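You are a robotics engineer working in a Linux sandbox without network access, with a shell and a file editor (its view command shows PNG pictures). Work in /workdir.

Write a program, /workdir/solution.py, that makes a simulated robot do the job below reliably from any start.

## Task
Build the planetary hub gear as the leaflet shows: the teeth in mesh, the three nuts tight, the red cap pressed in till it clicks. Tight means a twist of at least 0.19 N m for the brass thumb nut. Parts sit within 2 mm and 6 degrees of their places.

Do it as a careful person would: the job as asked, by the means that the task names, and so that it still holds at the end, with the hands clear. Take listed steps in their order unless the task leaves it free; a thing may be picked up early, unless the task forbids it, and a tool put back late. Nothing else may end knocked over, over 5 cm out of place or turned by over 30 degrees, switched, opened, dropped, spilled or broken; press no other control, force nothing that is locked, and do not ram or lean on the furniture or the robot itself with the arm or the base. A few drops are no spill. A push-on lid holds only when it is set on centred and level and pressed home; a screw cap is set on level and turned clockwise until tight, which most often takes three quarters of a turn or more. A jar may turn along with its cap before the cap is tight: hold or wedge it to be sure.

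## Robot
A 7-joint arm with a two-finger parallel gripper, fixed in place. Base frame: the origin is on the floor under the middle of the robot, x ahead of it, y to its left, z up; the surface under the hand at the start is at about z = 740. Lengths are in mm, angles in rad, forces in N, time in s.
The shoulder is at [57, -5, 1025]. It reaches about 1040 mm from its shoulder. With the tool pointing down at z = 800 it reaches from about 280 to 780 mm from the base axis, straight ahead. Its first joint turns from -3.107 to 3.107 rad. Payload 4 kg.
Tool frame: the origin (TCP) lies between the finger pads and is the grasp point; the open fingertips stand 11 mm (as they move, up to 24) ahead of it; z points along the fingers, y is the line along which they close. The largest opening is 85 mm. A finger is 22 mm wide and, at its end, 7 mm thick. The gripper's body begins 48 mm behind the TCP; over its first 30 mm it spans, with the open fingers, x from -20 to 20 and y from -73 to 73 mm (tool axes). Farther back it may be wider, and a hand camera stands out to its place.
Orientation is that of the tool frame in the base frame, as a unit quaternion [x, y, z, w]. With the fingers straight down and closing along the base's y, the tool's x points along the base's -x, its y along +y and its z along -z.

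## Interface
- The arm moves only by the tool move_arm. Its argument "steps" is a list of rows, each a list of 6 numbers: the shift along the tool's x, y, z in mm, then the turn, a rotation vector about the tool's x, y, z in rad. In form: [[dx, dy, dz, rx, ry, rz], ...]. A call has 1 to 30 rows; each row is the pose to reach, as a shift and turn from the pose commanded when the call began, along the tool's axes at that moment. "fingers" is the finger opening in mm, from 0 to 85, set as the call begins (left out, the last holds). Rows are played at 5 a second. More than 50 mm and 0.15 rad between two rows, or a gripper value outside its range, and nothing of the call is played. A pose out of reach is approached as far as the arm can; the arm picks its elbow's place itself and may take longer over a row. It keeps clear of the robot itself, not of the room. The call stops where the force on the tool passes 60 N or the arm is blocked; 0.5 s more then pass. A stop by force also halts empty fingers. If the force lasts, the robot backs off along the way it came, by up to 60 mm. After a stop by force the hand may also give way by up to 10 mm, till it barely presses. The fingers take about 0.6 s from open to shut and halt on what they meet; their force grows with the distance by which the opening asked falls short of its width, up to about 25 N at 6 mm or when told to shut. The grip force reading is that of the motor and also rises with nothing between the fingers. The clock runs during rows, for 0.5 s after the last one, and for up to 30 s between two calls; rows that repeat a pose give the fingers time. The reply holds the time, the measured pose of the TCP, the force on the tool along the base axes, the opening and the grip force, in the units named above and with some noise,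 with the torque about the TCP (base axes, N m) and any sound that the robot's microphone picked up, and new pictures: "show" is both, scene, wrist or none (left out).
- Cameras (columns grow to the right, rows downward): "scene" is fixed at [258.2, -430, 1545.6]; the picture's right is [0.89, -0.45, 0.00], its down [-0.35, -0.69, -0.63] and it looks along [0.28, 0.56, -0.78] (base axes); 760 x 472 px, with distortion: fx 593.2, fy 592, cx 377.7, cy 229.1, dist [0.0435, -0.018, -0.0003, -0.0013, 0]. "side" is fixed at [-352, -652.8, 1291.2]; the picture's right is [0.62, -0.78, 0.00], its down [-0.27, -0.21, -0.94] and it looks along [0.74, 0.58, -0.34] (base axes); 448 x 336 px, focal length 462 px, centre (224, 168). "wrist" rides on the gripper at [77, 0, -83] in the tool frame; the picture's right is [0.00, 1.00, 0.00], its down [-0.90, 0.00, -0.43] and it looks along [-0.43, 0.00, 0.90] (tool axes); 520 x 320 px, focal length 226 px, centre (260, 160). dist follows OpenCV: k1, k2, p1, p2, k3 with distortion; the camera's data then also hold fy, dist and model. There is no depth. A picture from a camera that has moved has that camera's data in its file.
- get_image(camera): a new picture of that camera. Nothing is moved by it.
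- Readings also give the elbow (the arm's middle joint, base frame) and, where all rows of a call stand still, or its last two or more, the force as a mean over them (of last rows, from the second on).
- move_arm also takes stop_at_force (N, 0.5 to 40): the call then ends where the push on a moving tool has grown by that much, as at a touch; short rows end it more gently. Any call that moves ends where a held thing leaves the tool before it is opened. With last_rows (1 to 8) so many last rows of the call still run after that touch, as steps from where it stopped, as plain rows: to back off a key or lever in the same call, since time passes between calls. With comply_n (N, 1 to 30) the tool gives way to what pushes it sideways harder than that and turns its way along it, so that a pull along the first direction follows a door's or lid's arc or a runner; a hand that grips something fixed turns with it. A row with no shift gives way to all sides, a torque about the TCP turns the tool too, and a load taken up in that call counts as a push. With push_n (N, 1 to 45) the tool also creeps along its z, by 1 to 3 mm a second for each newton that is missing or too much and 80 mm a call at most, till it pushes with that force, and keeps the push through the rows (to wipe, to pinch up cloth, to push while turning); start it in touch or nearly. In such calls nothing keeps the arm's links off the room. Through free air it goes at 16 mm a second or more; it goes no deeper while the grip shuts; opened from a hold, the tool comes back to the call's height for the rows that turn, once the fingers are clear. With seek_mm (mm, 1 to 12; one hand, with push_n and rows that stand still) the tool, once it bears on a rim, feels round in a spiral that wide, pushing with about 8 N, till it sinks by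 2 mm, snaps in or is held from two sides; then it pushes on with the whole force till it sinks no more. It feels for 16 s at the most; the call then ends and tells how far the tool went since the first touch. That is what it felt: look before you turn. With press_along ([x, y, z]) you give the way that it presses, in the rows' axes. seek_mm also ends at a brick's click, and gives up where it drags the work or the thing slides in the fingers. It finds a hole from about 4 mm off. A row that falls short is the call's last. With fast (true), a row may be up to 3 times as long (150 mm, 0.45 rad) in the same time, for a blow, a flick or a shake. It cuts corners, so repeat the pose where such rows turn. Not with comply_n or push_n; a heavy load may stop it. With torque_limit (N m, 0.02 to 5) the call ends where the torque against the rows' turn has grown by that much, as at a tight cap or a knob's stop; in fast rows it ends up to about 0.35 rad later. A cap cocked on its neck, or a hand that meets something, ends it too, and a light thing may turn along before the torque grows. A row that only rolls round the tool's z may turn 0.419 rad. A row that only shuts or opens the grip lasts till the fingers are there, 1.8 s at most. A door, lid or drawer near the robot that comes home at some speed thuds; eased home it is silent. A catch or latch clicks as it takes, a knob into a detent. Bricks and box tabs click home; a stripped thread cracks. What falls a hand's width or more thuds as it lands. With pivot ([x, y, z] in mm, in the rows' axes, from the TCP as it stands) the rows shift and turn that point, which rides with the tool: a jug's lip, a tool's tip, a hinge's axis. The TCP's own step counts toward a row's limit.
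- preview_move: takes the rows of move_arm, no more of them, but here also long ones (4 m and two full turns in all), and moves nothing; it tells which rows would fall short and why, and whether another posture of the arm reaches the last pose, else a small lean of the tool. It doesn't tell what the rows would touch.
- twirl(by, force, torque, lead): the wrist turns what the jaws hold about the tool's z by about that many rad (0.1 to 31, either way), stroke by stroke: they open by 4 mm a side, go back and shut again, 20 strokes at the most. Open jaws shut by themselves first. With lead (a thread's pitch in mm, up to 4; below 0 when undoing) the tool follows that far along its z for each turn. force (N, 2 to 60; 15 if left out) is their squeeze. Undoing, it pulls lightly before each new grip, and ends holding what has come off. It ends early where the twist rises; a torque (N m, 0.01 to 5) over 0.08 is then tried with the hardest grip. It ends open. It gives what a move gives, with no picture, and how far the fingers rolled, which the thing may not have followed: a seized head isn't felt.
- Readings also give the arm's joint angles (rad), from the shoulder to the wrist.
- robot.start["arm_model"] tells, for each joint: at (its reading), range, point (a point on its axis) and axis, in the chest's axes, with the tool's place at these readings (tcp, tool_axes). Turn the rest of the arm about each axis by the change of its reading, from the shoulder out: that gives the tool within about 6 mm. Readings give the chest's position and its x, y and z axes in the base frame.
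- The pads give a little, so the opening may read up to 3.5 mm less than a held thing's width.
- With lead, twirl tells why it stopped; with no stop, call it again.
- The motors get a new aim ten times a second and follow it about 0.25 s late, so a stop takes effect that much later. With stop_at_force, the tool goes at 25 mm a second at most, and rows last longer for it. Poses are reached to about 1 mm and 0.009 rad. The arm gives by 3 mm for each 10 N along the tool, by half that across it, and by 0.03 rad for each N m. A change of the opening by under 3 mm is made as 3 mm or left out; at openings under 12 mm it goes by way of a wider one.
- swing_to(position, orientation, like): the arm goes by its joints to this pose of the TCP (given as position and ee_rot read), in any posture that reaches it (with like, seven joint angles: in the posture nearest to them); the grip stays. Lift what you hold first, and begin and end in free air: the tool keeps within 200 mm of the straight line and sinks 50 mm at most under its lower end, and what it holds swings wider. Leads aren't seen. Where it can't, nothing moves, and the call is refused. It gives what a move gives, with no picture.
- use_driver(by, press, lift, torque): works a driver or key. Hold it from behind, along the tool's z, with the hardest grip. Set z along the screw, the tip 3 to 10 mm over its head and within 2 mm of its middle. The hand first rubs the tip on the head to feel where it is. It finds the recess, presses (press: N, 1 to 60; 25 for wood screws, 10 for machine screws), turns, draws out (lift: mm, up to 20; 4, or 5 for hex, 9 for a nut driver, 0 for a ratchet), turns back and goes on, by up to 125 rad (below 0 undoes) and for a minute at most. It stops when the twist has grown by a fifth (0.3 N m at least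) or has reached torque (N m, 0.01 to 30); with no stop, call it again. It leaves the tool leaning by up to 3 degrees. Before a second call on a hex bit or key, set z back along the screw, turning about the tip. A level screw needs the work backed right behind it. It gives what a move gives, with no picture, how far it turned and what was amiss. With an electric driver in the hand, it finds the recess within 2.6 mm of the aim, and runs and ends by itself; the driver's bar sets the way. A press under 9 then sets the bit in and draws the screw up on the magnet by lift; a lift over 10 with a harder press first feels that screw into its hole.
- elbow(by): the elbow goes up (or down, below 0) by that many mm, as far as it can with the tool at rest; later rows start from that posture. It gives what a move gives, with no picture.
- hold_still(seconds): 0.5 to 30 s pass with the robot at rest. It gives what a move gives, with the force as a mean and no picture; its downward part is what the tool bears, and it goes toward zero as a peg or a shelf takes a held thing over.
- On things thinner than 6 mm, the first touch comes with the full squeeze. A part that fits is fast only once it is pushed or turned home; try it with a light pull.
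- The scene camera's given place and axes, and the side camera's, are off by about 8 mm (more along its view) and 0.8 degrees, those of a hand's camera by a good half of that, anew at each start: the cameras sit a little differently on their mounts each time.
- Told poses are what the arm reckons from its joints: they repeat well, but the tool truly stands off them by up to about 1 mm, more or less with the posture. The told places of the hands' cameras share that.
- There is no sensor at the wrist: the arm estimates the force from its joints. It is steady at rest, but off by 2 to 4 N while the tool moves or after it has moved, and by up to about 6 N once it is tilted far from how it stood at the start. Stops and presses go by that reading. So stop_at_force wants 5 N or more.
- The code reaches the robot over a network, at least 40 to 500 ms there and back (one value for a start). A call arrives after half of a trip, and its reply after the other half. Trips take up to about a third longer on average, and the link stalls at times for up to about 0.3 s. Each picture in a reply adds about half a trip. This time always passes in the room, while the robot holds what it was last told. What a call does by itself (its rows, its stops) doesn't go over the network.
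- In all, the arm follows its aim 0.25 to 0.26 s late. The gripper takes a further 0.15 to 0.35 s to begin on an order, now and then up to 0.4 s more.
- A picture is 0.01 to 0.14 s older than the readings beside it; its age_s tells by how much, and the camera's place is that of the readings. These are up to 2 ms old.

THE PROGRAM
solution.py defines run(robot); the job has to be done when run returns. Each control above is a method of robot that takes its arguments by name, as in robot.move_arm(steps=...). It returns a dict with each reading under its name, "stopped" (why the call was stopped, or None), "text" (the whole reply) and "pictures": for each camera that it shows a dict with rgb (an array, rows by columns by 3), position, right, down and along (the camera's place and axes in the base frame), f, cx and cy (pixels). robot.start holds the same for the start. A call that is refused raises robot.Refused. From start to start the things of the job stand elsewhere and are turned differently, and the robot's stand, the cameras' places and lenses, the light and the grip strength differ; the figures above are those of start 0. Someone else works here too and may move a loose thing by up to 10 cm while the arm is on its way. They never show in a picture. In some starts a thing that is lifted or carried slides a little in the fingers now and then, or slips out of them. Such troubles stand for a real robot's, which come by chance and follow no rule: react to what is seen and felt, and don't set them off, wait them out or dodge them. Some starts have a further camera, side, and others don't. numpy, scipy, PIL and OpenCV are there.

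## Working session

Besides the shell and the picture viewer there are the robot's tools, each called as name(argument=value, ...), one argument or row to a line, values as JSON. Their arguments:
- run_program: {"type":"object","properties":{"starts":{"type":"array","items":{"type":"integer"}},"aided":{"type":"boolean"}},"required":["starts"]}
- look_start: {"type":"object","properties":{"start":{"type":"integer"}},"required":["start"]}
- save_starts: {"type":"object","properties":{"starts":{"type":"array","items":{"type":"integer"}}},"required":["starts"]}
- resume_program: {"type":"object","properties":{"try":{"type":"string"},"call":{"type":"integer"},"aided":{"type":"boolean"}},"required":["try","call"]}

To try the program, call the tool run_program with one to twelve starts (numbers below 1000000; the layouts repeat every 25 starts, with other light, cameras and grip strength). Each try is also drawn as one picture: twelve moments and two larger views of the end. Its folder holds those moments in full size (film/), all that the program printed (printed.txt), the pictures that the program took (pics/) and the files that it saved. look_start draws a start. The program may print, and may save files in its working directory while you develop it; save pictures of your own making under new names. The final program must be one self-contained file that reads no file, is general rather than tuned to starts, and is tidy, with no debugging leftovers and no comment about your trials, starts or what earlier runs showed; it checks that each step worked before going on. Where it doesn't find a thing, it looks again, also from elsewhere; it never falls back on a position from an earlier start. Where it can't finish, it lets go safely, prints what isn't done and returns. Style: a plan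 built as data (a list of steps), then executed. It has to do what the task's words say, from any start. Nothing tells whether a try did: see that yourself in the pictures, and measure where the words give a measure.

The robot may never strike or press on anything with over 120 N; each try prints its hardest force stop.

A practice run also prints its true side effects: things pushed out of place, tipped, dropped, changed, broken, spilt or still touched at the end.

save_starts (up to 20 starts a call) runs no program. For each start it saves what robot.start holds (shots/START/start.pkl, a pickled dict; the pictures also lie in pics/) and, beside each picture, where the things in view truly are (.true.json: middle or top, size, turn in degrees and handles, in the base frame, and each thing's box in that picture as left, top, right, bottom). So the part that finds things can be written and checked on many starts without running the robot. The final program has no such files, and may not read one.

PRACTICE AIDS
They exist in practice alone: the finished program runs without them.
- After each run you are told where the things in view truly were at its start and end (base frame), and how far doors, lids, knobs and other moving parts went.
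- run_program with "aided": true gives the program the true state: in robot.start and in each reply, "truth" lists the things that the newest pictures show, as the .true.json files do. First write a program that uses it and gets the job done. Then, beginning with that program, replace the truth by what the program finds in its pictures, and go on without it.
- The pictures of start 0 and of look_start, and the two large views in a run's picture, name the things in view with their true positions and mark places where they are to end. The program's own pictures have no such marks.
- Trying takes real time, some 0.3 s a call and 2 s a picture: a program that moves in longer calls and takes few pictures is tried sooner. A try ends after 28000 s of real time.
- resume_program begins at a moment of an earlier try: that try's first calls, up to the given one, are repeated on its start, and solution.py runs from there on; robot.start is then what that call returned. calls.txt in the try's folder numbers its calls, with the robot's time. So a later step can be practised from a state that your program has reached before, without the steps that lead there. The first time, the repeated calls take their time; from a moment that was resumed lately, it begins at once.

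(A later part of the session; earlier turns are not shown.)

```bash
                         for p in self.failed_grips)
            return 3 * min(room, 3) + min(room, 12) - cost - 10 * failed

        options = [(cost, g) for cost, g in self.grips(thing) if g.pose.in_reach(reach) and g.pose.shifted(18 * UP).in_reach(reach)]
        if not options:
            self.doubted.append((thing.name, thing.xy))
            raise Trouble(f"the {thing.name} is out of reach")
        return max(options, key=rating)[1]

    # ------------------------------------------------------------ taking and putting down

    def grasp(self, thing, grip):
        """Closes the fingers on a part and lifts it a little."""
        arm, kind, pose = self.arm, thing.kind, grip.pose
        top = thing.middle(self.floor)[2] + kind.depth(-thing.axis[2])
        above = pose.shifted(UP * (top - pose.tips(grip.width) + 5))
        if thing.measured and abs(pose.yaw - arm.pose.yaw) < 0.3:
            arm.go(above.at_height(max(arm.pose.place[2], above.place[2])).drawn_back(), above)
        else:
            self.travel(above, fingers=grip.width + 12)
        pinch = kind is WASHER and not thing.laid_out
        touched = arm.feel(pose.place[2] - 2 * pinch, 8.0, 1.0 if pinch else 3.0)
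        if touched and arm.place[2] > pose.place[2] + (2.5 if thing.measured and not pinch else 6):
            raise Trouble(f"the fingers met something on the way to the {thing.name}")
        if touched and pinch:
            thing.base = arm.pose.tips(grip.width) - self.floor
            arm.send([arm.pose.shifted(-12 * GIVE * UP)])
        arm.stay(fingers=0)
        middle, axis = arm.axes.T @ (thing.middle(self.floor) - arm.place), arm.axes.T @ thing.axis
        trace("grip", thing.name, middle.round(2), arm.gap, arm.reply["gripper_force"], arm.reply["contact_force"], round(pose.yaw - bearing(thing.xy), 2), round(pose.lean, 2), round(grip.set_lean, 2))
        if abs(arm.gap - grip.width) > 3.2:
            arm.stay(fingers=grip.width + 12)
            raise Trouble(f"the fingers missed the {thing.name}")
        middle[1], axis[1] = np.sign(middle[1]) * RING_WALL_R if kind is RING else 0, 0
        self.held = Held(thing, grip, middle, axis / norm(axis), thing.turn - pose.yaw)
        self.things.remove(thing)
        if thing.base == 0:
            self.mark(thing.xy, kind.radius + 15, True)
        if thing.laid_out:
            self.doubted += [(thing.name, thing.xy)] * 2
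        arm.go(pose.shifted(18 * UP), step=5.0)
        self.check_hold()

    def pick(self, name):
        """Takes a part so that it can be put in. One that is far off or has fallen is first stood up near by."""
        for _ in range(5):
            thing = self.find(name)
            grip = self.choose_grip(thing)
            try:
                self.grasp(thing, grip)
            except Trouble:
                if not self.held:
                    self.failed_grips.append(grip.pose)
                    self.doubted.append((name, thing.xy))
                    thing.unsettle()
                raise
            if thing.measured and (grip.pose.lean == 0 or name == "washer"):
                return
            self.put_down()
        raise Trouble(f"the {name} does not come to stand")

    def free_place(self):
        """A bare spot and a yaw for putting the held part down, with room for the hand to take it again."""
        held, obstacles = self.held, self.obstacles()
        kind, spots = held.thing.kind, self.easy_spots()
        ratings = np.minimum(self.room(spots) - kind.radius, 50) - 0.02 * norm(spots - self.arm.place[:2])
        fallen = held.thing.axis[2] < 0.88
        options = []
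        for k in np.argsort(-ratings)[:12]:
            for yaw in bearing(spots[k]) + np.array([-1.2, 1.2] if fallen else [0, -0.8, 0.8]):
                poses = [self.hold_pose(spots[k], 0.0, yaw)]
                poses += [Pose(np.r_[spots[k], self.floor + 22], yaw, lean) for lean in LEANS[[0, -1]] if fallen]
                rating = ratings[k] + 2 * min(clearance(poses, held.grip.width + 10, obstacles), 12) - abs(yaw - self.arm.pose.yaw)
                options.append((rating - 99 * sum(not pose.in_reach(kind.reach) for pose in poses), k, yaw))
        _, k, yaw = max(options)
        return spots[k], yaw

    def put_down(self):
        """Sets the held part on the bare bench."""
        spot, yaw = self.free_place()
        pose = self.hold_pose(spot, 0.0, yaw)
        upright = pose.axes()[2] @ self.held.axis > 0.95
        self.travel(pose.shifted(14 * UP))
        self.arm.feel(pose.place[2] - 6)
        self.check_hold()
        trace("put down", self.held.thing.name, spot, round(self.arm.place[2] - pose.place[2], 1), round(yaw - bearing(spot), 2), round(pose.lean, 2), upright)
        thing = self.let_go(0.0)
        self.mark(spot, thing.kind.radius + 5, False)
        if upright and abs(self.arm.pose.lean - pose.lean) < 0.1:
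            thing.axis = UP
        return thing

    def let_go(self, base, margin=6.0):
        """Opens the fingers and lifts them. The part is noted as loose, lying in a way not yet known."""
        arm, held = self.arm, self.held
        thing = Thing(held.thing.name, self.held_place(arm.pose)[0], base, axis=None)
        arm.stay(fingers=held.grip.width + margin)
        self.things.append(thing)
        self.held = None
        arm.go(arm.pose.shifted(24 * UP).drawn_back(), step=10.0)
        return thing

    def empty_hand(self):
        """Puts down what the fingers still hold, or notes where a part that slipped out may lie."""
        arm, held = self.arm, self.held
        if not held:
            return
        arm.stay(fingers=0)
        if arm.gap > 1.2:
            held.grip.width = arm.gap
            self.put_down().unsettle()
            return
        xy = self.held_place(arm.pose)[0]
        behind = held.thing.xy - xy
        self.things.append(Thing(held.thing.name, xy + behind * min(1.0, 20 / (norm(behind) + 1e-6)), 0.0, axis=None))
        self.held = None


E
cat > src/g_job.py <<'E'
# ---------------------------------------------------------------- the job

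# Views of the carrier: turn from its heading, lean, height of the fingertips, and distance back from it.
CALIBRATION = [(0, 0, 66, 40), (0, 0.5, 66, 0), (1.6, 0, 66, 30), (1.6, 0, 140, 10), (-1.6, 0, 140, 10), (-1.6, 0, 66, 30)]
UPRIGHT_REACH = 703.0       # from the shoulder, for work on the build


class Job(Handler):
    """The steps of the leaflet."""

    def __init__(self, robot):
        super().__init__(robot)
        self.carrier_lost = False

    # ------------------------------------------------------------ the carrier and the camera

    def hole_pattern(self, view, xy):
        """The bare carrier's pose from its three dark holes."""
        steps = np.arange(-18.0, 18.1, 1.0)
        tries = np.stack(np.meshgrid(xy[0] + steps, xy[1] + steps, np.arange(0, THIRD, 0.035)), -1).reshape(-1, 3)
        xs, ys = (c + np.arange(-70.0, 70.1) for c in xy)
        plan = view.from_above([view.layer("grey")], self.floor + FLOOR_Z, xs, ys)[0]
        dark = cv2.GaussianBlur(cv2.morphologyEx(plan, cv2.MORPH_BLACKHAT, np.ones((13, 13))), (0, 0), 2)
        depth = np.min([map_coordinates(dark, (tries[:, :2] - xy + 70).T + polar(HOLE_CIRCLE, tries[:, 2] + k * THIRD), order=1)
                        for k in range(3)], 0)
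        if depth.max() < 25:
            raise Trouble("the carrier's holes do not show")
        return tries[depth.argmax()]

    def calibrate(self, xy):
        """Finds how the camera truly sits on the hand, and the bench's height, from views of the carrier."""
        arm, heading, views, poses = self.arm, bearing(xy), [], []
        for turn, lean, tips, back in CALIBRATION:
            self.travel(self.eye_pose(xy, heading + turn, lean, tips, back))
            views.append(arm.look())
            guess = self.hole_pattern(views[-1], xy)
            guess[2] = guess[2] if not poses else poses[0][2] + wrap(guess[2] - poses[0][2], THIRD)
            poses.append(fit_rims(views[-1], HOLES + [DECK], guess, self.floor, 2.0, 0.1)[0])
            xy = poses[0][:2]
        edges = [[edge_pixels(v, rim, pose, self.floor, 5.0 if rim is DECK else 3.0)[0] for rim in HOLES + [DECK]]
                 for v, pose in zip(views, poses)]
        state = np.r_[arm.mount, poses[0], self.floor, 0, 0]

        def solve(floor, floor_doubt):
            """The unknowns are the mount, the carrier's pose, the floor, and how much holes and deck seem swollen."""
            def costs(x):
                out = [x[:3] * 0.05, x[3:6] * 60, [(x[9] - floor) / floor_doubt]]
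                for view, found in zip(views, edges):
                    view.remount(x)
                    out += [(rim_misses(view, rim, pixels, x[6:9], x[9]) - x[10 + (rim is DECK)]) * (0.5 if rim is DECK else 1)
                            for rim, pixels in zip(HOLES + [DECK], found)]
                return np.concatenate(out)
            fit = least_squares(costs, state, loss="soft_l1", f_scale=0.15, x_scale=[1, 1, 1, .01, .01, .01, 1, 1, .02, 1, 1, 1])
            costs(fit.x)
            return fit.x, np.median(abs(fit.fun))

        state, _ = solve(self.floor, 3.0)
        edges = [[edge_pixels(v, rim, state[6:9], state[9])[0] for rim in HOLES + [DECK]] for v in views]
        state, misfit = solve(self.floor, 3.0)
        if misfit > 0.25:
            raise Trouble("the views of the carrier do not agree")
        felt_floor = self.floor + self.touch(state[6:8], heading, state[9] - self.floor + POST_Z) - POST_Z
        if abs(felt_floor - state[9]) > 4:
            raise Trouble("the carrier's post was not felt")
        state, misfit = solve(felt_floor, 0.002)
        trace("calib", state.round(3), round(misfit, 3))
        arm.mount, self.carrier, self.floor = state[:6], state[6:9], state[9]

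    def carrier_rims(self, built):
        """The edges that show the carrier's pose with some parts on it."""
        pins = thrice(raised(PIN.rims[0], PIN.seat), HOLE_CIRCLE, 0.0)
        nuts = thrice(raised(NUT.rims[1], NUT.seat), STUD_CIRCLE, THIRD / 2)
        rims = [pins[k] if ("pin", k) in built else HOLES[k] for k in range(3)]
        rims += [nuts[k] if ("nut", k) in built else STUDS[k] for k in range(3)]
        return rims + [POST] * (("cap", 0) not in built) + [DECK] * (("ring", 0) not in built)

    def look_at_build(self, xy, yaw, back=55.0, just_placed=()):
        """Takes a picture of the build and brings the carrier's pose up to date."""
        arm, lean = self.arm, self.held.grip.set_lean if self.held else 0.0
        pose = Pose(np.r_[xy - polar(back * max(0.4, 1 - lean), yaw), self.cruise_height()], yaw, lean)
        self.travel(pose.drawn_back(reach=self.held.thing.kind.reach if self.held else WRIST_REACH))
        view = arm.look()
        if self.held:
            self.check_hold()
            kind, (middle, base) = self.held.thing.kind, self.held_place(arm.pose)
            view.hide(np.vstack([circle(middle, kind.radius + 3, self.floor + base + z) for z in (0, kind.height)]))
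        for reach in (3.0, 9.0):
            pose, share = fit_rims(view, self.carrier_rims([*self.built, *just_placed]), self.carrier, self.floor, reach, 0.01)
            trace("carrier", (pose - self.carrier).round(3), round(share, 2))
            if share > 0.38:
                self.carrier = pose
                return view
        self.carrier_lost = True
        raise Trouble("the carrier is not where it was")

    def find_carrier_again(self):
        """Looks for the build within a hand's width of where it was."""
        rims = [DECK] if ("ring", 0) not in self.built else [raised(rim, RING.seat) for rim in RING.rims]
        pose, yaw = self.carrier, bearing(self.carrier)
        for tips, back, reach in ((190, -10, 110.0), (110, 30, 16.0)):
            self.travel(self.eye_pose(pose[:2], yaw, 0.2 * (tips > 150), tips, back), fingers=0)
            view = self.arm.look()
            pose = fit_rims(view, rims, coarse_fit(view, rims, pose, self.floor, reach), self.floor, 8.0)[0]
        pose, share = fit_turned(view, self.carrier_rims(self.built), pose, self.floor)
        trace("refound", pose.round(2), round(share, 2))
        if share < 0.4:
            raise Trouble("the carrier was not found again")
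        self.move_carrier(pose)
        self.carrier_lost = False
        self.draw_carrier_in()

    def move_carrier(self, pose):
        self.mark(self.carrier[:2], CARRIER.radius + 10, True)
        self.mark(pose[:2], CARRIER.radius + 5, False)
        self.carrier = pose

    def draw_carrier_in(self):
        """Slides the carrier by its post a little towards the robot if the hand cannot stand upright over all of it."""
        arm, xy = self.arm, self.carrier[:2]
        excess = max(norm(stud.centre(self.carrier) - SHOULDER[:2]) for stud in STUDS) - UPRIGHT_REACH
        if excess <= 2 or ("planet", 0) in self.built:
            return
        length, others = min(excess + 3, 45), np.vstack([self.leaflet, self.solids()[len(self.build_solids()):]])
        shifts = [-polar(min(length / np.cos(turn), 47), bearing(xy) + turn) for turn in (0, 0.3, -0.3, 0.6, -0.6)]
        shift = max(shifts, key=lambda s: (norm(others[:, :2] - xy - s) - others[:, 2] - CARRIER.radius).min(initial=15))
        yaw = self.work_yaw(xy, CARRIER.grip_z, 20, np.arctan2(shift[1], shift[0]) + np.pi / 2, np.pi)
        grip = Pose(np.r_[xy, self.floor + CARRIER.grip_z + tip_length(CARRIER.width)], yaw)
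        self.travel(grip.shifted(25 * UP).drawn_back(), fingers=20)
        arm.go(grip.shifted(20 * UP))
        arm.feel(grip.place[2], 8.0, 4.0)
        arm.stay(fingers=0)
        arm.send(arm.pose.way_to(grip.shifted(np.r_[shift, 0]), 2.0))
        trace("dragged", shift.round(1), (arm.place - grip.place).round(1), arm.reply["contact_force"], arm.gap)
        self.move_carrier(np.r_[arm.place[:2], self.carrier[2]])
        arm.stay(fingers=22)
        self.travel(self.eye_pose(self.carrier[:2], bearing(xy), 0, 66, 40))
        view, rims = arm.look(), self.carrier_rims(self.built)
        self.carrier = fit_turned(view, rims, fit_rims(view, rims[6:], self.carrier, self.floor, 4.0)[0], self.floor)[0]
        trace("carrier at", self.carrier.round(2))

    # ------------------------------------------------------------ putting in

    def work_yaw(self, xy, height, gap=0.0, angle=0.0, period=0.2):
        """Of the yaws `angle` plus periods, the one that gives the hand room and reach and is nearest to straight out.

        `height` is that of the held part or, with an empty hand, that of the fingertips.
        """
        heading, obstacles = bearing(xy), self.obstacles(over=height)
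        reach = self.held.thing.kind.reach if self.held else WRIST_REACH
        gap += self.held.grip.width if self.held else 0

        def rating(yaw):
            pose = self.hold_pose(xy, height, yaw) if self.held else Pose(np.r_[xy, self.floor + height + tip_length(gap)], yaw)
            room = clearance([pose, pose.shifted(40 * UP)], gap, obstacles)
            return min(room, 6) + 2 * min(room, 1.5) - abs(yaw - heading) - 99 * (not pose.in_reach(reach))

        turns = wrap(angle - heading, period) + period * np.arange(-12, 13)
        return max(heading + turns[abs(turns) < 2.5], key=rating)

    def lower_in(self, xy, yaw, enter, seat, slack=1.5):
        """Takes the held part from above the height `enter`, where it meets the build, down to `seat`."""
        arm, kind = self.arm, self.held.thing.kind
        above = self.hold_pose(xy, enter + 3, yaw)
        self.travel(above)
        for attempt in range(5):
            arm.feel(above.place[2] - (enter + 3) + seat - 1.5, 7.0)
            self.check_hold()
            height = self.held_place(arm.pose.at_height(arm.place[2]))[1]
            trace("lowered", self.held.thing.name, round(height - seat, 2), (arm.place - above.place)[:2].round(2), arm.reply["contact_force"])
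            if height < seat + slack:
                return
            if attempt == 4:
                break
            if kind in (PLANET, SUN) and height < enter - 6 and attempt > 0:
                arm.roll(np.pi / kind.teeth * attempt * (-1) ** attempt, step=0.03, push_n=5)
                arm.ease_off(5)
            else:
                arm.seek(10, 2.5 + attempt)
        raise Trouble(f"the {self.held.thing.name} does not go home")

    def confirm(self, thing, index):
        """Looks whether a part that was let go sits in its place, and then counts it as built."""
        kind, yaw = thing.kind, self.arm.pose.yaw
        for back in (25, 55, 0):
            view = self.look_at_build(self.seat(thing.name, index), yaw, back, [(thing.name, index)])
            seat = self.seat(thing.name, index)
            pose, share = fit_rims(view, kind.rims, seat, self.floor + kind.seat, 3.0)
            trace("seat", thing.name, index, (pose[:2] - seat).round(2), round(share, 2))
            if share > 0.4 and norm(pose[:2] - seat) < 2.0:
                self.count_as_built(thing, index)
                return
        raise Trouble(f"the {thing.name} is not seen in its place")

    def count_as_built(self, thing, index):
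        self.things.remove(thing)
        self.built.append((thing.name, index))

    # ------------------------------------------------------------ the steps

    def place_carrier(self, _):
        self.carrier, self.things, self.stands = None, [], []
        views = self.survey()
        self.take_stock(views, ["carrier"])
        if not self.things:
            raise Trouble("the carrier was not found")
        xy = max(self.things, key=lambda t: t.score).xy
        self.things = []
        self.calibrate(xy)
        for view in views:
            view.remount(self.arm.mount)
        self.map_bench(views)
        self.take_stock(views, self.wanted_names())
        self.draw_carrier_in()

    def fit_ring(self, _):
        self.pick("ring")
        yaw = self.work_yaw(self.seat("ring"), RING.seat, 6)
        self.look_at_build(self.seat("ring"), yaw, 75)
        self.lower_in(self.seat("ring"), yaw, FLOOR_Z + 4, RING.seat, 2.2)      # the inner finger lands on the carrier first
        ring, top = self.let_go(RING.seat), RING.seat + RING.height
        for k in range(3):
            xy = self.carrier[:2] + polar(57, bearing(self.carrier) + np.pi + k * THIRD)
            height = self.touch(xy, self.work_yaw(xy, top), top, above=6)
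            trace("ringtop", round(height, 2))
            if abs(height - top) > 1.0:
                raise Trouble("the ring does not lie flat on the carrier")
        self.confirm(ring, 0)

    def fit_pin(self, index):
        self.pick("pin")
        yaw = self.work_yaw(self.seat("pin", index), PIN.seat, 6)
        self.look_at_build(self.seat("pin", index), yaw)
        self.lower_in(self.seat("pin", index), yaw, FLOOR_Z, PIN.seat, 3.0)
        self.confirm(self.let_go(PIN.seat), index)

    def fit_washer(self, index):
        enter = PIN.seat + PIN.height if index < 3 else POST_Z
        self.pick("washer")
        yaw = self.work_yaw(self.seat("washer", index), enter - 10, 4)
        self.look_at_build(self.seat("washer", index), yaw)
        self.lower_in(self.seat("washer", index), yaw, enter + 1, enter - 10, 3.0)
        self.confirm(self.let_go(WASHER.seat, 4), index)

    def fit_planet(self, index):
        self.pick("planet")
        yaw = self.work_yaw(self.seat("planet", index), PLANET.seat, 6)
        view = self.look_at_build(self.seat("planet", index), yaw, 45)
        out, (phase, clear) = self.carrier[2] + index * THIRD, RING.phase(view, self.carrier, self.floor + RING.seat)
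        tooth = out + (wrap(phase - out, 2 * np.pi / RING.teeth) * RING.teeth + np.pi) / PLANET.teeth
        trace("ringphase", np.degrees(phase).round(2), round(clear, 2))
        yaw += wrap(tooth - self.held.turn - yaw, 2 * np.pi / PLANET.teeth)
        self.lower_in(self.seat("planet", index), yaw, PIN.seat + PIN.height + 1, PLANET.seat)
        self.confirm(self.let_go(PLANET.seat), index)

    def sun_tooth(self, view):
        """The angle at which a tooth of the sun meshes with the planets, and how far each of them wants it from there."""
        teeth, weights = [], []
        for k in range(3):
            out, (phase, clear) = self.carrier[2] + k * THIRD, PLANET.phase(view, self.seat("planet", k), self.floor + PLANET.seat)
            teeth.append(out + (np.pi - wrap(phase - out - np.pi, 2 * np.pi / PLANET.teeth) * PLANET.teeth) / SUN.teeth)
            weights.append(clear ** 2)
        tooth = np.angle(np.dot(weights, np.exp(1j * SUN.teeth * np.array(teeth)))) / SUN.teeth
        trace("sunphase", np.degrees(tooth).round(1), np.degrees(wrap(np.array(teeth) - tooth, np.pi / 6)).round(1), np.sqrt(weights).round(2))
        return tooth, wrap(np.array(teeth) - tooth, 2 * np.pi / SUN.teeth)

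    def line_up_planets(self):
        """Turns planets within their play until all three leave the same gaps for the sun."""
        arm = self.arm
        for _ in range(3):
            _, offsets = self.sun_tooth(self.look_at_build(self.seat("sun"), self.work_yaw(self.seat("sun"), STUD_Z), 30))
            if np.ptp(offsets) < 0.075:
                return
            offsets -= np.median(offsets)
            index = int(abs(offsets).argmax())
            xy, tips = self.seat("planet", index), PLANET.seat + PLANET.grip_z + 1
            grip = Pose(np.r_[xy, self.floor + tips + tip_length(PLANET.width)], self.work_yaw(xy, tips, PLANET.width + 7))
            self.travel(grip.shifted(16 * UP), fingers=PLANET.width + 7)
            arm.feel(grip.place[2], 8.0, 3.0)
            arm.stay(fingers=PLANET.width - 3)
            arm.roll(offsets[index] * SUN.teeth / PLANET.teeth, step=0.03)
            arm.stay(fingers=PLANET.width + 7)

    def fit_sun(self, _):
        if not any(t.name == "sun" and t.base > 0 for t in self.things):
            self.line_up_planets()
        self.pick("sun")
        yaw = self.work_yaw(self.seat("sun"), SUN.seat, 4)
        tooth, _ = self.sun_tooth(self.look_at_build(self.seat("sun"), yaw, 45))
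        yaw = self.work_yaw(self.seat("sun"), SUN.seat, 4, tooth - self.held.turn, 2 * np.pi / SUN.teeth)
        self.lower_in(self.seat("sun"), yaw, POST_Z + 3, SUN.seat)
        self.confirm(self.let_go(SUN.seat, 4), 0)

    def fit_cover(self, _):
        self.pick("cover")
        yaw = self.work_yaw(self.seat("cover"), STUD_Z, 6, self.carrier[2] - self.held.turn, THIRD)
        self.look_at_build(self.seat("cover"), yaw, 85)
        yaw += wrap(self.carrier[2] - self.held.turn - yaw, THIRD)
        self.lower_in(self.seat("cover"), yaw, STUD_Z, COVER.seat, 2.0)
        self.confirm(self.let_go(COVER.seat), 0)

    def stroke_range(self, xy):
        """The lowest and highest yaw between which the hand can roll over a stud."""
        runs = [[]]
        for yaw in bearing(xy) + np.linspace(-2.7, 2.7, 28):
            if clearance([Pose(np.r_[xy, self.floor + NUT_TIPS + 24], yaw)], 32, self.leaflet) > 0:
                runs[-1].append(yaw)
            else:
                runs.append([])
        widest = max(runs, key=len)
        if len(widest) < 5:
            raise Trouble("there is no room to turn the nut")
        return widest[0], widest[-1]

    def start_nut(self, index):
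        """Sets a nut on its stud and turns it until a light pull no longer lifts it."""
        arm = self.arm
        self.pick("nut")
        low, high = self.stroke_range(self.seat("nut", index))
        yaw = np.clip(bearing(self.seat("nut", index)), min(low + 2.5, high), high)
        self.look_at_build(self.seat("nut", index), yaw)
        self.lower_in(self.seat("nut", index), yaw, STUD_Z, STUD_Z - 2.5, 1.7)
        for _ in range(3):
            arm.send([arm.pose.shifted(-1.3 * UP)])
            arm.roll(low - arm.pose.yaw)
            resting = arm.place[2]
            caught = arm.feel(resting + 5, 6.0, 1.0)
            trace("pull", caught, round(arm.place[2] - resting, 2), arm.reply["contact_force"])
            self.check_hold()
            if caught:
                self.count_as_built(self.let_go(STUD_Z - 2, 7), index)
                return
            arm.roll(high - low)
            arm.feel(resting - 4, 6.0, 1.0)
        raise Trouble("the nut does not take on its thread")

    def nut_slack(self, index):
        """How far a nut stands above the height at which it bears on the cover."""
        xy, top = self.seat("nut", index), NUT.seat + NUT.height
        slack = self.touch(xy, self.work_yaw(xy, top, 8), top, 8, 10) - top
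        trace("nutslack", round(slack, 2))
        if slack < -2:
            raise Trouble("the nut is not on its stud")
        return slack

    def turn_nut(self, index, angle, opening, step):
        """Turns the fingers clockwise on a nut, stroke by stroke, by an angle or until it twice holds against them."""
        arm, xy, wide = self.arm, self.seat("nut", index), NUT.width + 7
        low, high = self.stroke_range(xy)
        first = np.clip(bearing(xy) + angle / 2, min(low + angle, high), high)
        self.travel(Pose(np.r_[xy, self.floor + NUT_TIPS + tip_length(NUT.width) + 16], first), fingers=wide)
        if arm.feel(arm.pose.place[2] - 16, 9.0, 4.0) and arm.pose.tips(wide) > self.floor + NUT_TIPS + 3:
            raise Trouble("the fingers do not get round the nut")
        stops = 0
        while angle > 0.2 and stops < 2:
            stopped = arm.roll(-min(angle, first - low), step, 3, fingers=opening, torque_limit=NUT_TWIST)
            trace("stroke", stopped, round(first - arm.pose.yaw, 2), arm.gap, arm.reply["gripper_force"], arm.reply["ft_torque"][2], arm.reply["contact_force"])
            angle, stops = angle - max(first - arm.pose.yaw, 0.1), (stops + 1) * stopped
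            arm.roll(first - arm.pose.yaw if angle > 0.2 and stops < 2 else 0.0, wait=3, fingers=wide)

    def tighten_nut(self, index):
        """Runs a nut down by more turns than it needs, and ends with a slow stroke in the hardest grip."""
        self.look_at_build(self.seat("nut", index), self.work_yaw(self.seat("nut", index), NUT_TIPS), 25)
        self.turn_nut(index, 2 * np.pi * self.nut_slack(index) / NUT_LEAD + 4, NUT.width - 3.5, 0.41)
        self.turn_nut(index, 1.2, 0.0, 0.045)
        if self.nut_slack(index) > 1.0:
            raise Trouble("the nut does not come down on the cover")

    def fit_cap(self, _):
        arm, top = self.arm, CAP.seat + CAP.height
        self.pick("cap")
        yaw = self.work_yaw(self.seat("cap"), CAP.seat, 3.5)
        self.look_at_build(self.seat("cap"), yaw)
        arm.sounds = []
        self.lower_in(self.seat("cap"), yaw, 62, CAP.seat, 3.0)
        cap = self.let_go(CAP.seat, 3.5)
        before = self.touch(self.seat("cap"), yaw, top, above=6)
        trace("captop", round(before, 2), arm.sounds)
        for force in (16, 28, 40):
            arm.feel(self.floor + top + tip_length(0) - 5 - GIVE * force, force, 1.0)
            trace("press", force, round(arm.place[2] - self.floor - 24.1, 2), arm.sounds)
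            if any("snap" in sound or "click" in sound for sound in arm.sounds):
                self.confirm(cap, 0)
                return
        raise Trouble("the cap does not click home")

    # ------------------------------------------------------------ before and after

    def recover(self):
        """Gets back to a state from which a step can begin."""
        self.empty_hand()
        if self.carrier_lost:
            self.find_carrier_again()

    def withdraw(self):
        """Lets go of everything and takes the hand clear."""
        arm = self.arm
        for _ in range(3):
            try:
                self.empty_hand()
                arm.stay(fingers=max(arm.gap, 20))
                arm.go(arm.pose.at_height(max(arm.place[2], self.cruise_height() + 20)).drawn_back())
                arm.go(arm.pose.shifted(60 * UP).drawn_back(480))
                return
            except (Trouble, arm.robot.Refused) as trouble:
                print(f"Withdrawing: {trouble}")


@dataclass
class Step:
    text: str
    part: str
    index: int
    action: Callable


PLAN = [
    Step("find the carrier", "carrier", 0, Job.place_carrier),
    Step("lay the ring gear on the carrier", "ring", 0, Job.fit_ring),
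    *[Step(f"stand pin {k + 1} in its hole", "pin", k, Job.fit_pin) for k in range(3)],
    *[Step(f"slip washer {k + 1} on", "washer", k, Job.fit_washer) for k in range(4)],
    *[Step(f"mesh planet {k + 1} with the ring", "planet", k, Job.fit_planet) for k in range(3)],
    Step("mesh the sun with the planets", "sun", 0, Job.fit_sun),
    Step("put the cover on", "cover", 0, Job.fit_cover),
    *[step for k in range(3) for step in (Step(f"start nut {k + 1} on its stud", "nut", k, Job.start_nut),
                                          Step(f"tighten nut {k + 1}", "nut", k, Job.tighten_nut))],
    Step("press the cap in", "cap", 0, Job.fit_cap),
]
ATTEMPTS = 8


def perform(job, step):
    """Tries a step until its checks pass; says whether they did."""
    for _ in range(ATTEMPTS):
        try:
            job.recover()
            trace("STEP", step.text)
            step.action(job, step.index)
            return True
        except (Trouble, job.arm.robot.Refused) as trouble:
            trace("TROUBLE", trouble)
            print(f"While trying to {step.text}: {trouble}")
    return False


def run(robot):
    job, steps_left = Job(robot), list(PLAN)
    trace("JOB", job, steps_left)
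    try:
        while steps_left and perform(job, steps_left[0]):
            steps_left.pop(0)
    finally:
        job.withdraw()
        print("Not done: " + "; ".join(step.text for step in steps_left) if steps_left else "The hub gear is built.")
E
git mv 2>/dev/null; mv src/d_job.py src_v2/d_job_last.py; rm -f src/core0.py
cat > mk.sh <<'E'
#!/bin/bash
cd /workdir; cat src/a_head.py src/b_see.py src/b_outline.py src/c_arm.py src/d_parts.py src/e_scene.py src/f_hand.py src/g_job.py > solution.py
if [ "$1" = final ]; then sed -i '/^ *trace(/d' solution.py; else cat src/z_dev.py "$@" >> solution.py; fi
python3 -c "import ast;ast.parse(open('/workdir/solution.py').read())"; wc -l solution.py; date
E
```

```text
(no output)
```

```bash
cd /workdir && ls -la . src tmp | head -120 && cat mk.sh && cat resume.sh && wc -l src/*
```

```text
.:
total 124
drwxr-xr-x 10 agent agent  4096 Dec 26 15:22 .
drwxr-xr-x 22 root  root   4096 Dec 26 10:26 ..
-rwxr-xr-x  1 agent agent   360 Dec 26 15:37 mk.sh
drwxr-xr-x  2 agent agent  4096 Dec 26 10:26 pics
-rwxr-xr-x  1 agent agent   441 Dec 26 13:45 resume.sh
drwxr-xr-x 45 agent agent  4096 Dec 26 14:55 runs
drwxr-xr-x 22 agent agent  4096 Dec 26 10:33 shots
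-rw-r--r--  1 agent agent 75990 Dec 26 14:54 solution.py
drwxr-xr-x  2 agent agent  4096 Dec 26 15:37 src
drwxr-xr-x  2 agent agent  4096 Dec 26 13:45 src_v1
drwxr-xr-x  2 agent agent  4096 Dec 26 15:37 src_v2
drwxr-xr-x  3 agent agent  4096 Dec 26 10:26 start0
drwxr-xr-x  2 agent agent  4096 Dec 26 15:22 tmp

src:
total 116
drwxr-xr-x  2 agent agent  4096 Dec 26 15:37 .
drwxr-xr-x 10 agent agent  4096 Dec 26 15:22 ..
-rw-r--r--  1 agent agent  1398 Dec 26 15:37 a_head.py
-rw-r--r--  1 agent agent  4898 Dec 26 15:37 b_outline.py
-rw-r--r--  1 agent agent 14420 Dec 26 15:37 b_see.py
-rw-r--r--  1 agent agent  9951 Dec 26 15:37 c_arm.py
-rw-r--r--  1 agent agent  5133 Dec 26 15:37 d_parts.py
-rw-r--r--  1 agent agent  6112 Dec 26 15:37 e_scene.py
-rw-r--r--  1 agent agent 20614 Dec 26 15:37 f_hand.py
-rw-r--r--  1 agent agent 23773 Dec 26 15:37 g_job.py
-rw-r--r--  1 agent agent  1970 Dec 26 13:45 z_dev.py

tmp:
total 147624
drwxr-xr-x  2 agent agent      4096 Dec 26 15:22 .
drwxr-xr-x 10 agent agent      4096 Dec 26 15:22 ..
-rw-r--r--  1 agent agent       853 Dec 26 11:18 L.py
-rw-r--r--  1 agent agent   1931373 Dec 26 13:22 a.png
-rw-r--r--  1 agent agent       623 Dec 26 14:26 a1.py
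-rw-r--r--  1 agent agent       589 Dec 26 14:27 a2.py
-rw-r--r--  1 agent agent      1465 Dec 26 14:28 a3.py
-rw-r--r--  1 agent agent   1672716 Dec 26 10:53 b.png
-rw-r--r--  1 agent agent      4019 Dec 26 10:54 cal1.py
-rw-r--r--  1 agent agent      2064 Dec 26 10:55 cal2.py
-rw-r--r--  1 agent agent      1007 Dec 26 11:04 cap.py
-rw-r--r--  1 agent agent      1667 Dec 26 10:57 col.py
-rw-r--r--  1 agent agent      1157 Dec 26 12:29 dev_cap.py
-rw-r--r--  1 agent agent      3739 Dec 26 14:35 dev_drop.py
-rw-r--r--  1 agent agent      1686 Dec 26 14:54 dev_nut.py
-rw-r--r--  1 agent agent      1513 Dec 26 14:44 dev_pinch.py
-rw-r--r--  1 agent agent     14990 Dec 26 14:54 dev_resume.py
-rw-r--r--  1 agent agent      2086 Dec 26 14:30 dev_ring.py
-rw-r--r--  1 agent agent 113714202 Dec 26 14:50 fall.pkl
-rw-r--r--  1 agent agent    755201 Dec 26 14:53 g.png
-rw-r--r--  1 agent agent       433 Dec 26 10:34 geo.py
-rw-r--r--  1 agent agent       596 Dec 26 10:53 ld.py
-rw-r--r--  1 agent agent   1940347 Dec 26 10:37 leaf105.png
-rw-r--r--  1 agent agent   2016115 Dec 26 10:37 leaf170.png
-rw-r--r--  1 agent agent   2005093 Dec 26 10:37 leaf250.png
-rw-r--r--  1 agent agent   2160944 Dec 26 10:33 m0.png
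-rw-r--r--  1 agent agent   2145203 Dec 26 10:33 m12.png
-rw-r--r--  1 agent agent   2005955 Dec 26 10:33 m16.png
-rw-r--r--  1 agent agent   2007069 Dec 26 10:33 m4.png
-rw-r--r--  1 agent agent   2127886 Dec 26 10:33 m8.png
-rw-r--r--  1 agent agent      1575 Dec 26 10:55 meas.py
-rw-r--r--  1 agent agent      1315 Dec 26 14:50 mkfall.py
-rw-r--r--  1 agent agent      4012 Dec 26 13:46 mock.py
-rw-r--r--  1 agent agent       256 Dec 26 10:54 mount0.npy
-rw-r--r--  1 agent agent       256 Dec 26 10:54 mount1.npy
-rw-r--r--  1 agent agent       256 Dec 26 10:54 mount13.npy
-rw-r--r--  1 agent agent       256 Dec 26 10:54 mount18.npy
-rw-r--r--  1 agent agent       256 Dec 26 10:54 mount3.npy
-rw-r--r--  1 agent agent       256 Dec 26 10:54 mount7.npy
-rw-r--r--  1 agent agent       224 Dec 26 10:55 mountb0.npy
-rw-r--r--  1 agent agent       224 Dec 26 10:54 mountb1.npy
-rw-r--r--  1 agent agent       224 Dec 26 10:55 mountb13.npy
-rw-r--r--  1 agent agent       224 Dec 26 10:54 mountb18.npy
-rw-r--r--  1 agent agent       224 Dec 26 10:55 mountb3.npy
-rw-r--r--  1 agent agent       224 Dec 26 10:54 mountb7.npy
-rw-r--r--  1 agent agent   1638591 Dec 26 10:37 parts0.png
-rw-r--r--  1 agent agent   1596712 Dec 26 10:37 parts1.png
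-rw-r--r--  1 agent agent   1519131 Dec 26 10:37 parts2.png
-rw-r--r--  1 agent agent   1122284 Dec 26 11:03 s0.png
-rw-r--r--  1 agent agent   1352978 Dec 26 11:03 s1.png
-rw-r--r--  1 agent agent   1432755 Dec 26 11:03 s13.png
-rw-r--r--  1 agent agent   1389700 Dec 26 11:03 s18.png
-rw-r--r--  1 agent agent   1169652 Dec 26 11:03 s3.png
-rw-r--r--  1 agent agent   1109030 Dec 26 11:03 s7.png
-rw-r--r--  1 agent agent      1145 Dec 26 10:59 side.py
-rw-r--r--  1 agent agent      1895 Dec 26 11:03 t1.py
-rw-r--r--  1 agent agent      1627 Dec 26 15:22 t_out.py
-rw-r--r--  1 agent agent   2039760 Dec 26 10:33 w0.png
-rw-r--r--  1 agent agent   2110005 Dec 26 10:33 w1.png
#!/bin/bash
cd /workdir; cat src/a_head.py src/b_see.py src/b_outline.py src/c_arm.py src/d_parts.py src/e_scene.py src/f_hand.py src/g_job.py > solution.py
if [ "$1" = final ]; then sed -i '/^ *trace(/d' solution.py; else cat src/z_dev.py "$@" >> solution.py; fi
python3 -c "import ast;ast.parse(open('/workdir/solution.py').read())"; wc -l solution.py; date
#!/bin/bash
# resume.sh RUN CALL [extra dev file]
cd /workdir; python3 - "$@" <<'P'
import pickle,sys,base64,zlib
st=pickle.load(open(f'runs/{sys.argv[1]}/states.pkl','rb'))[int(sys.argv[2])]
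open('tmp/dev_resume.py','w').write("import base64 as _b, zlib as _z\n_RESUME.append(_z.decompress(_b.b64decode(%r)))\n"%base64.b64encode(zlib.compress(st)).decode()+(open(sys.argv[3]).read() if len(sys.argv)>3 else ''))
P
./mk.sh tmp/dev_resume.py
   51 src/a_head.py
   87 src/b_outline.py
  274 src/b_see.py
  209 src/c_arm.py
  114 src/d_parts.py
  113 src/e_scene.py
  376 src/f_hand.py
  453 src/g_job.py
   40 src/z_dev.py
 1717 total
```

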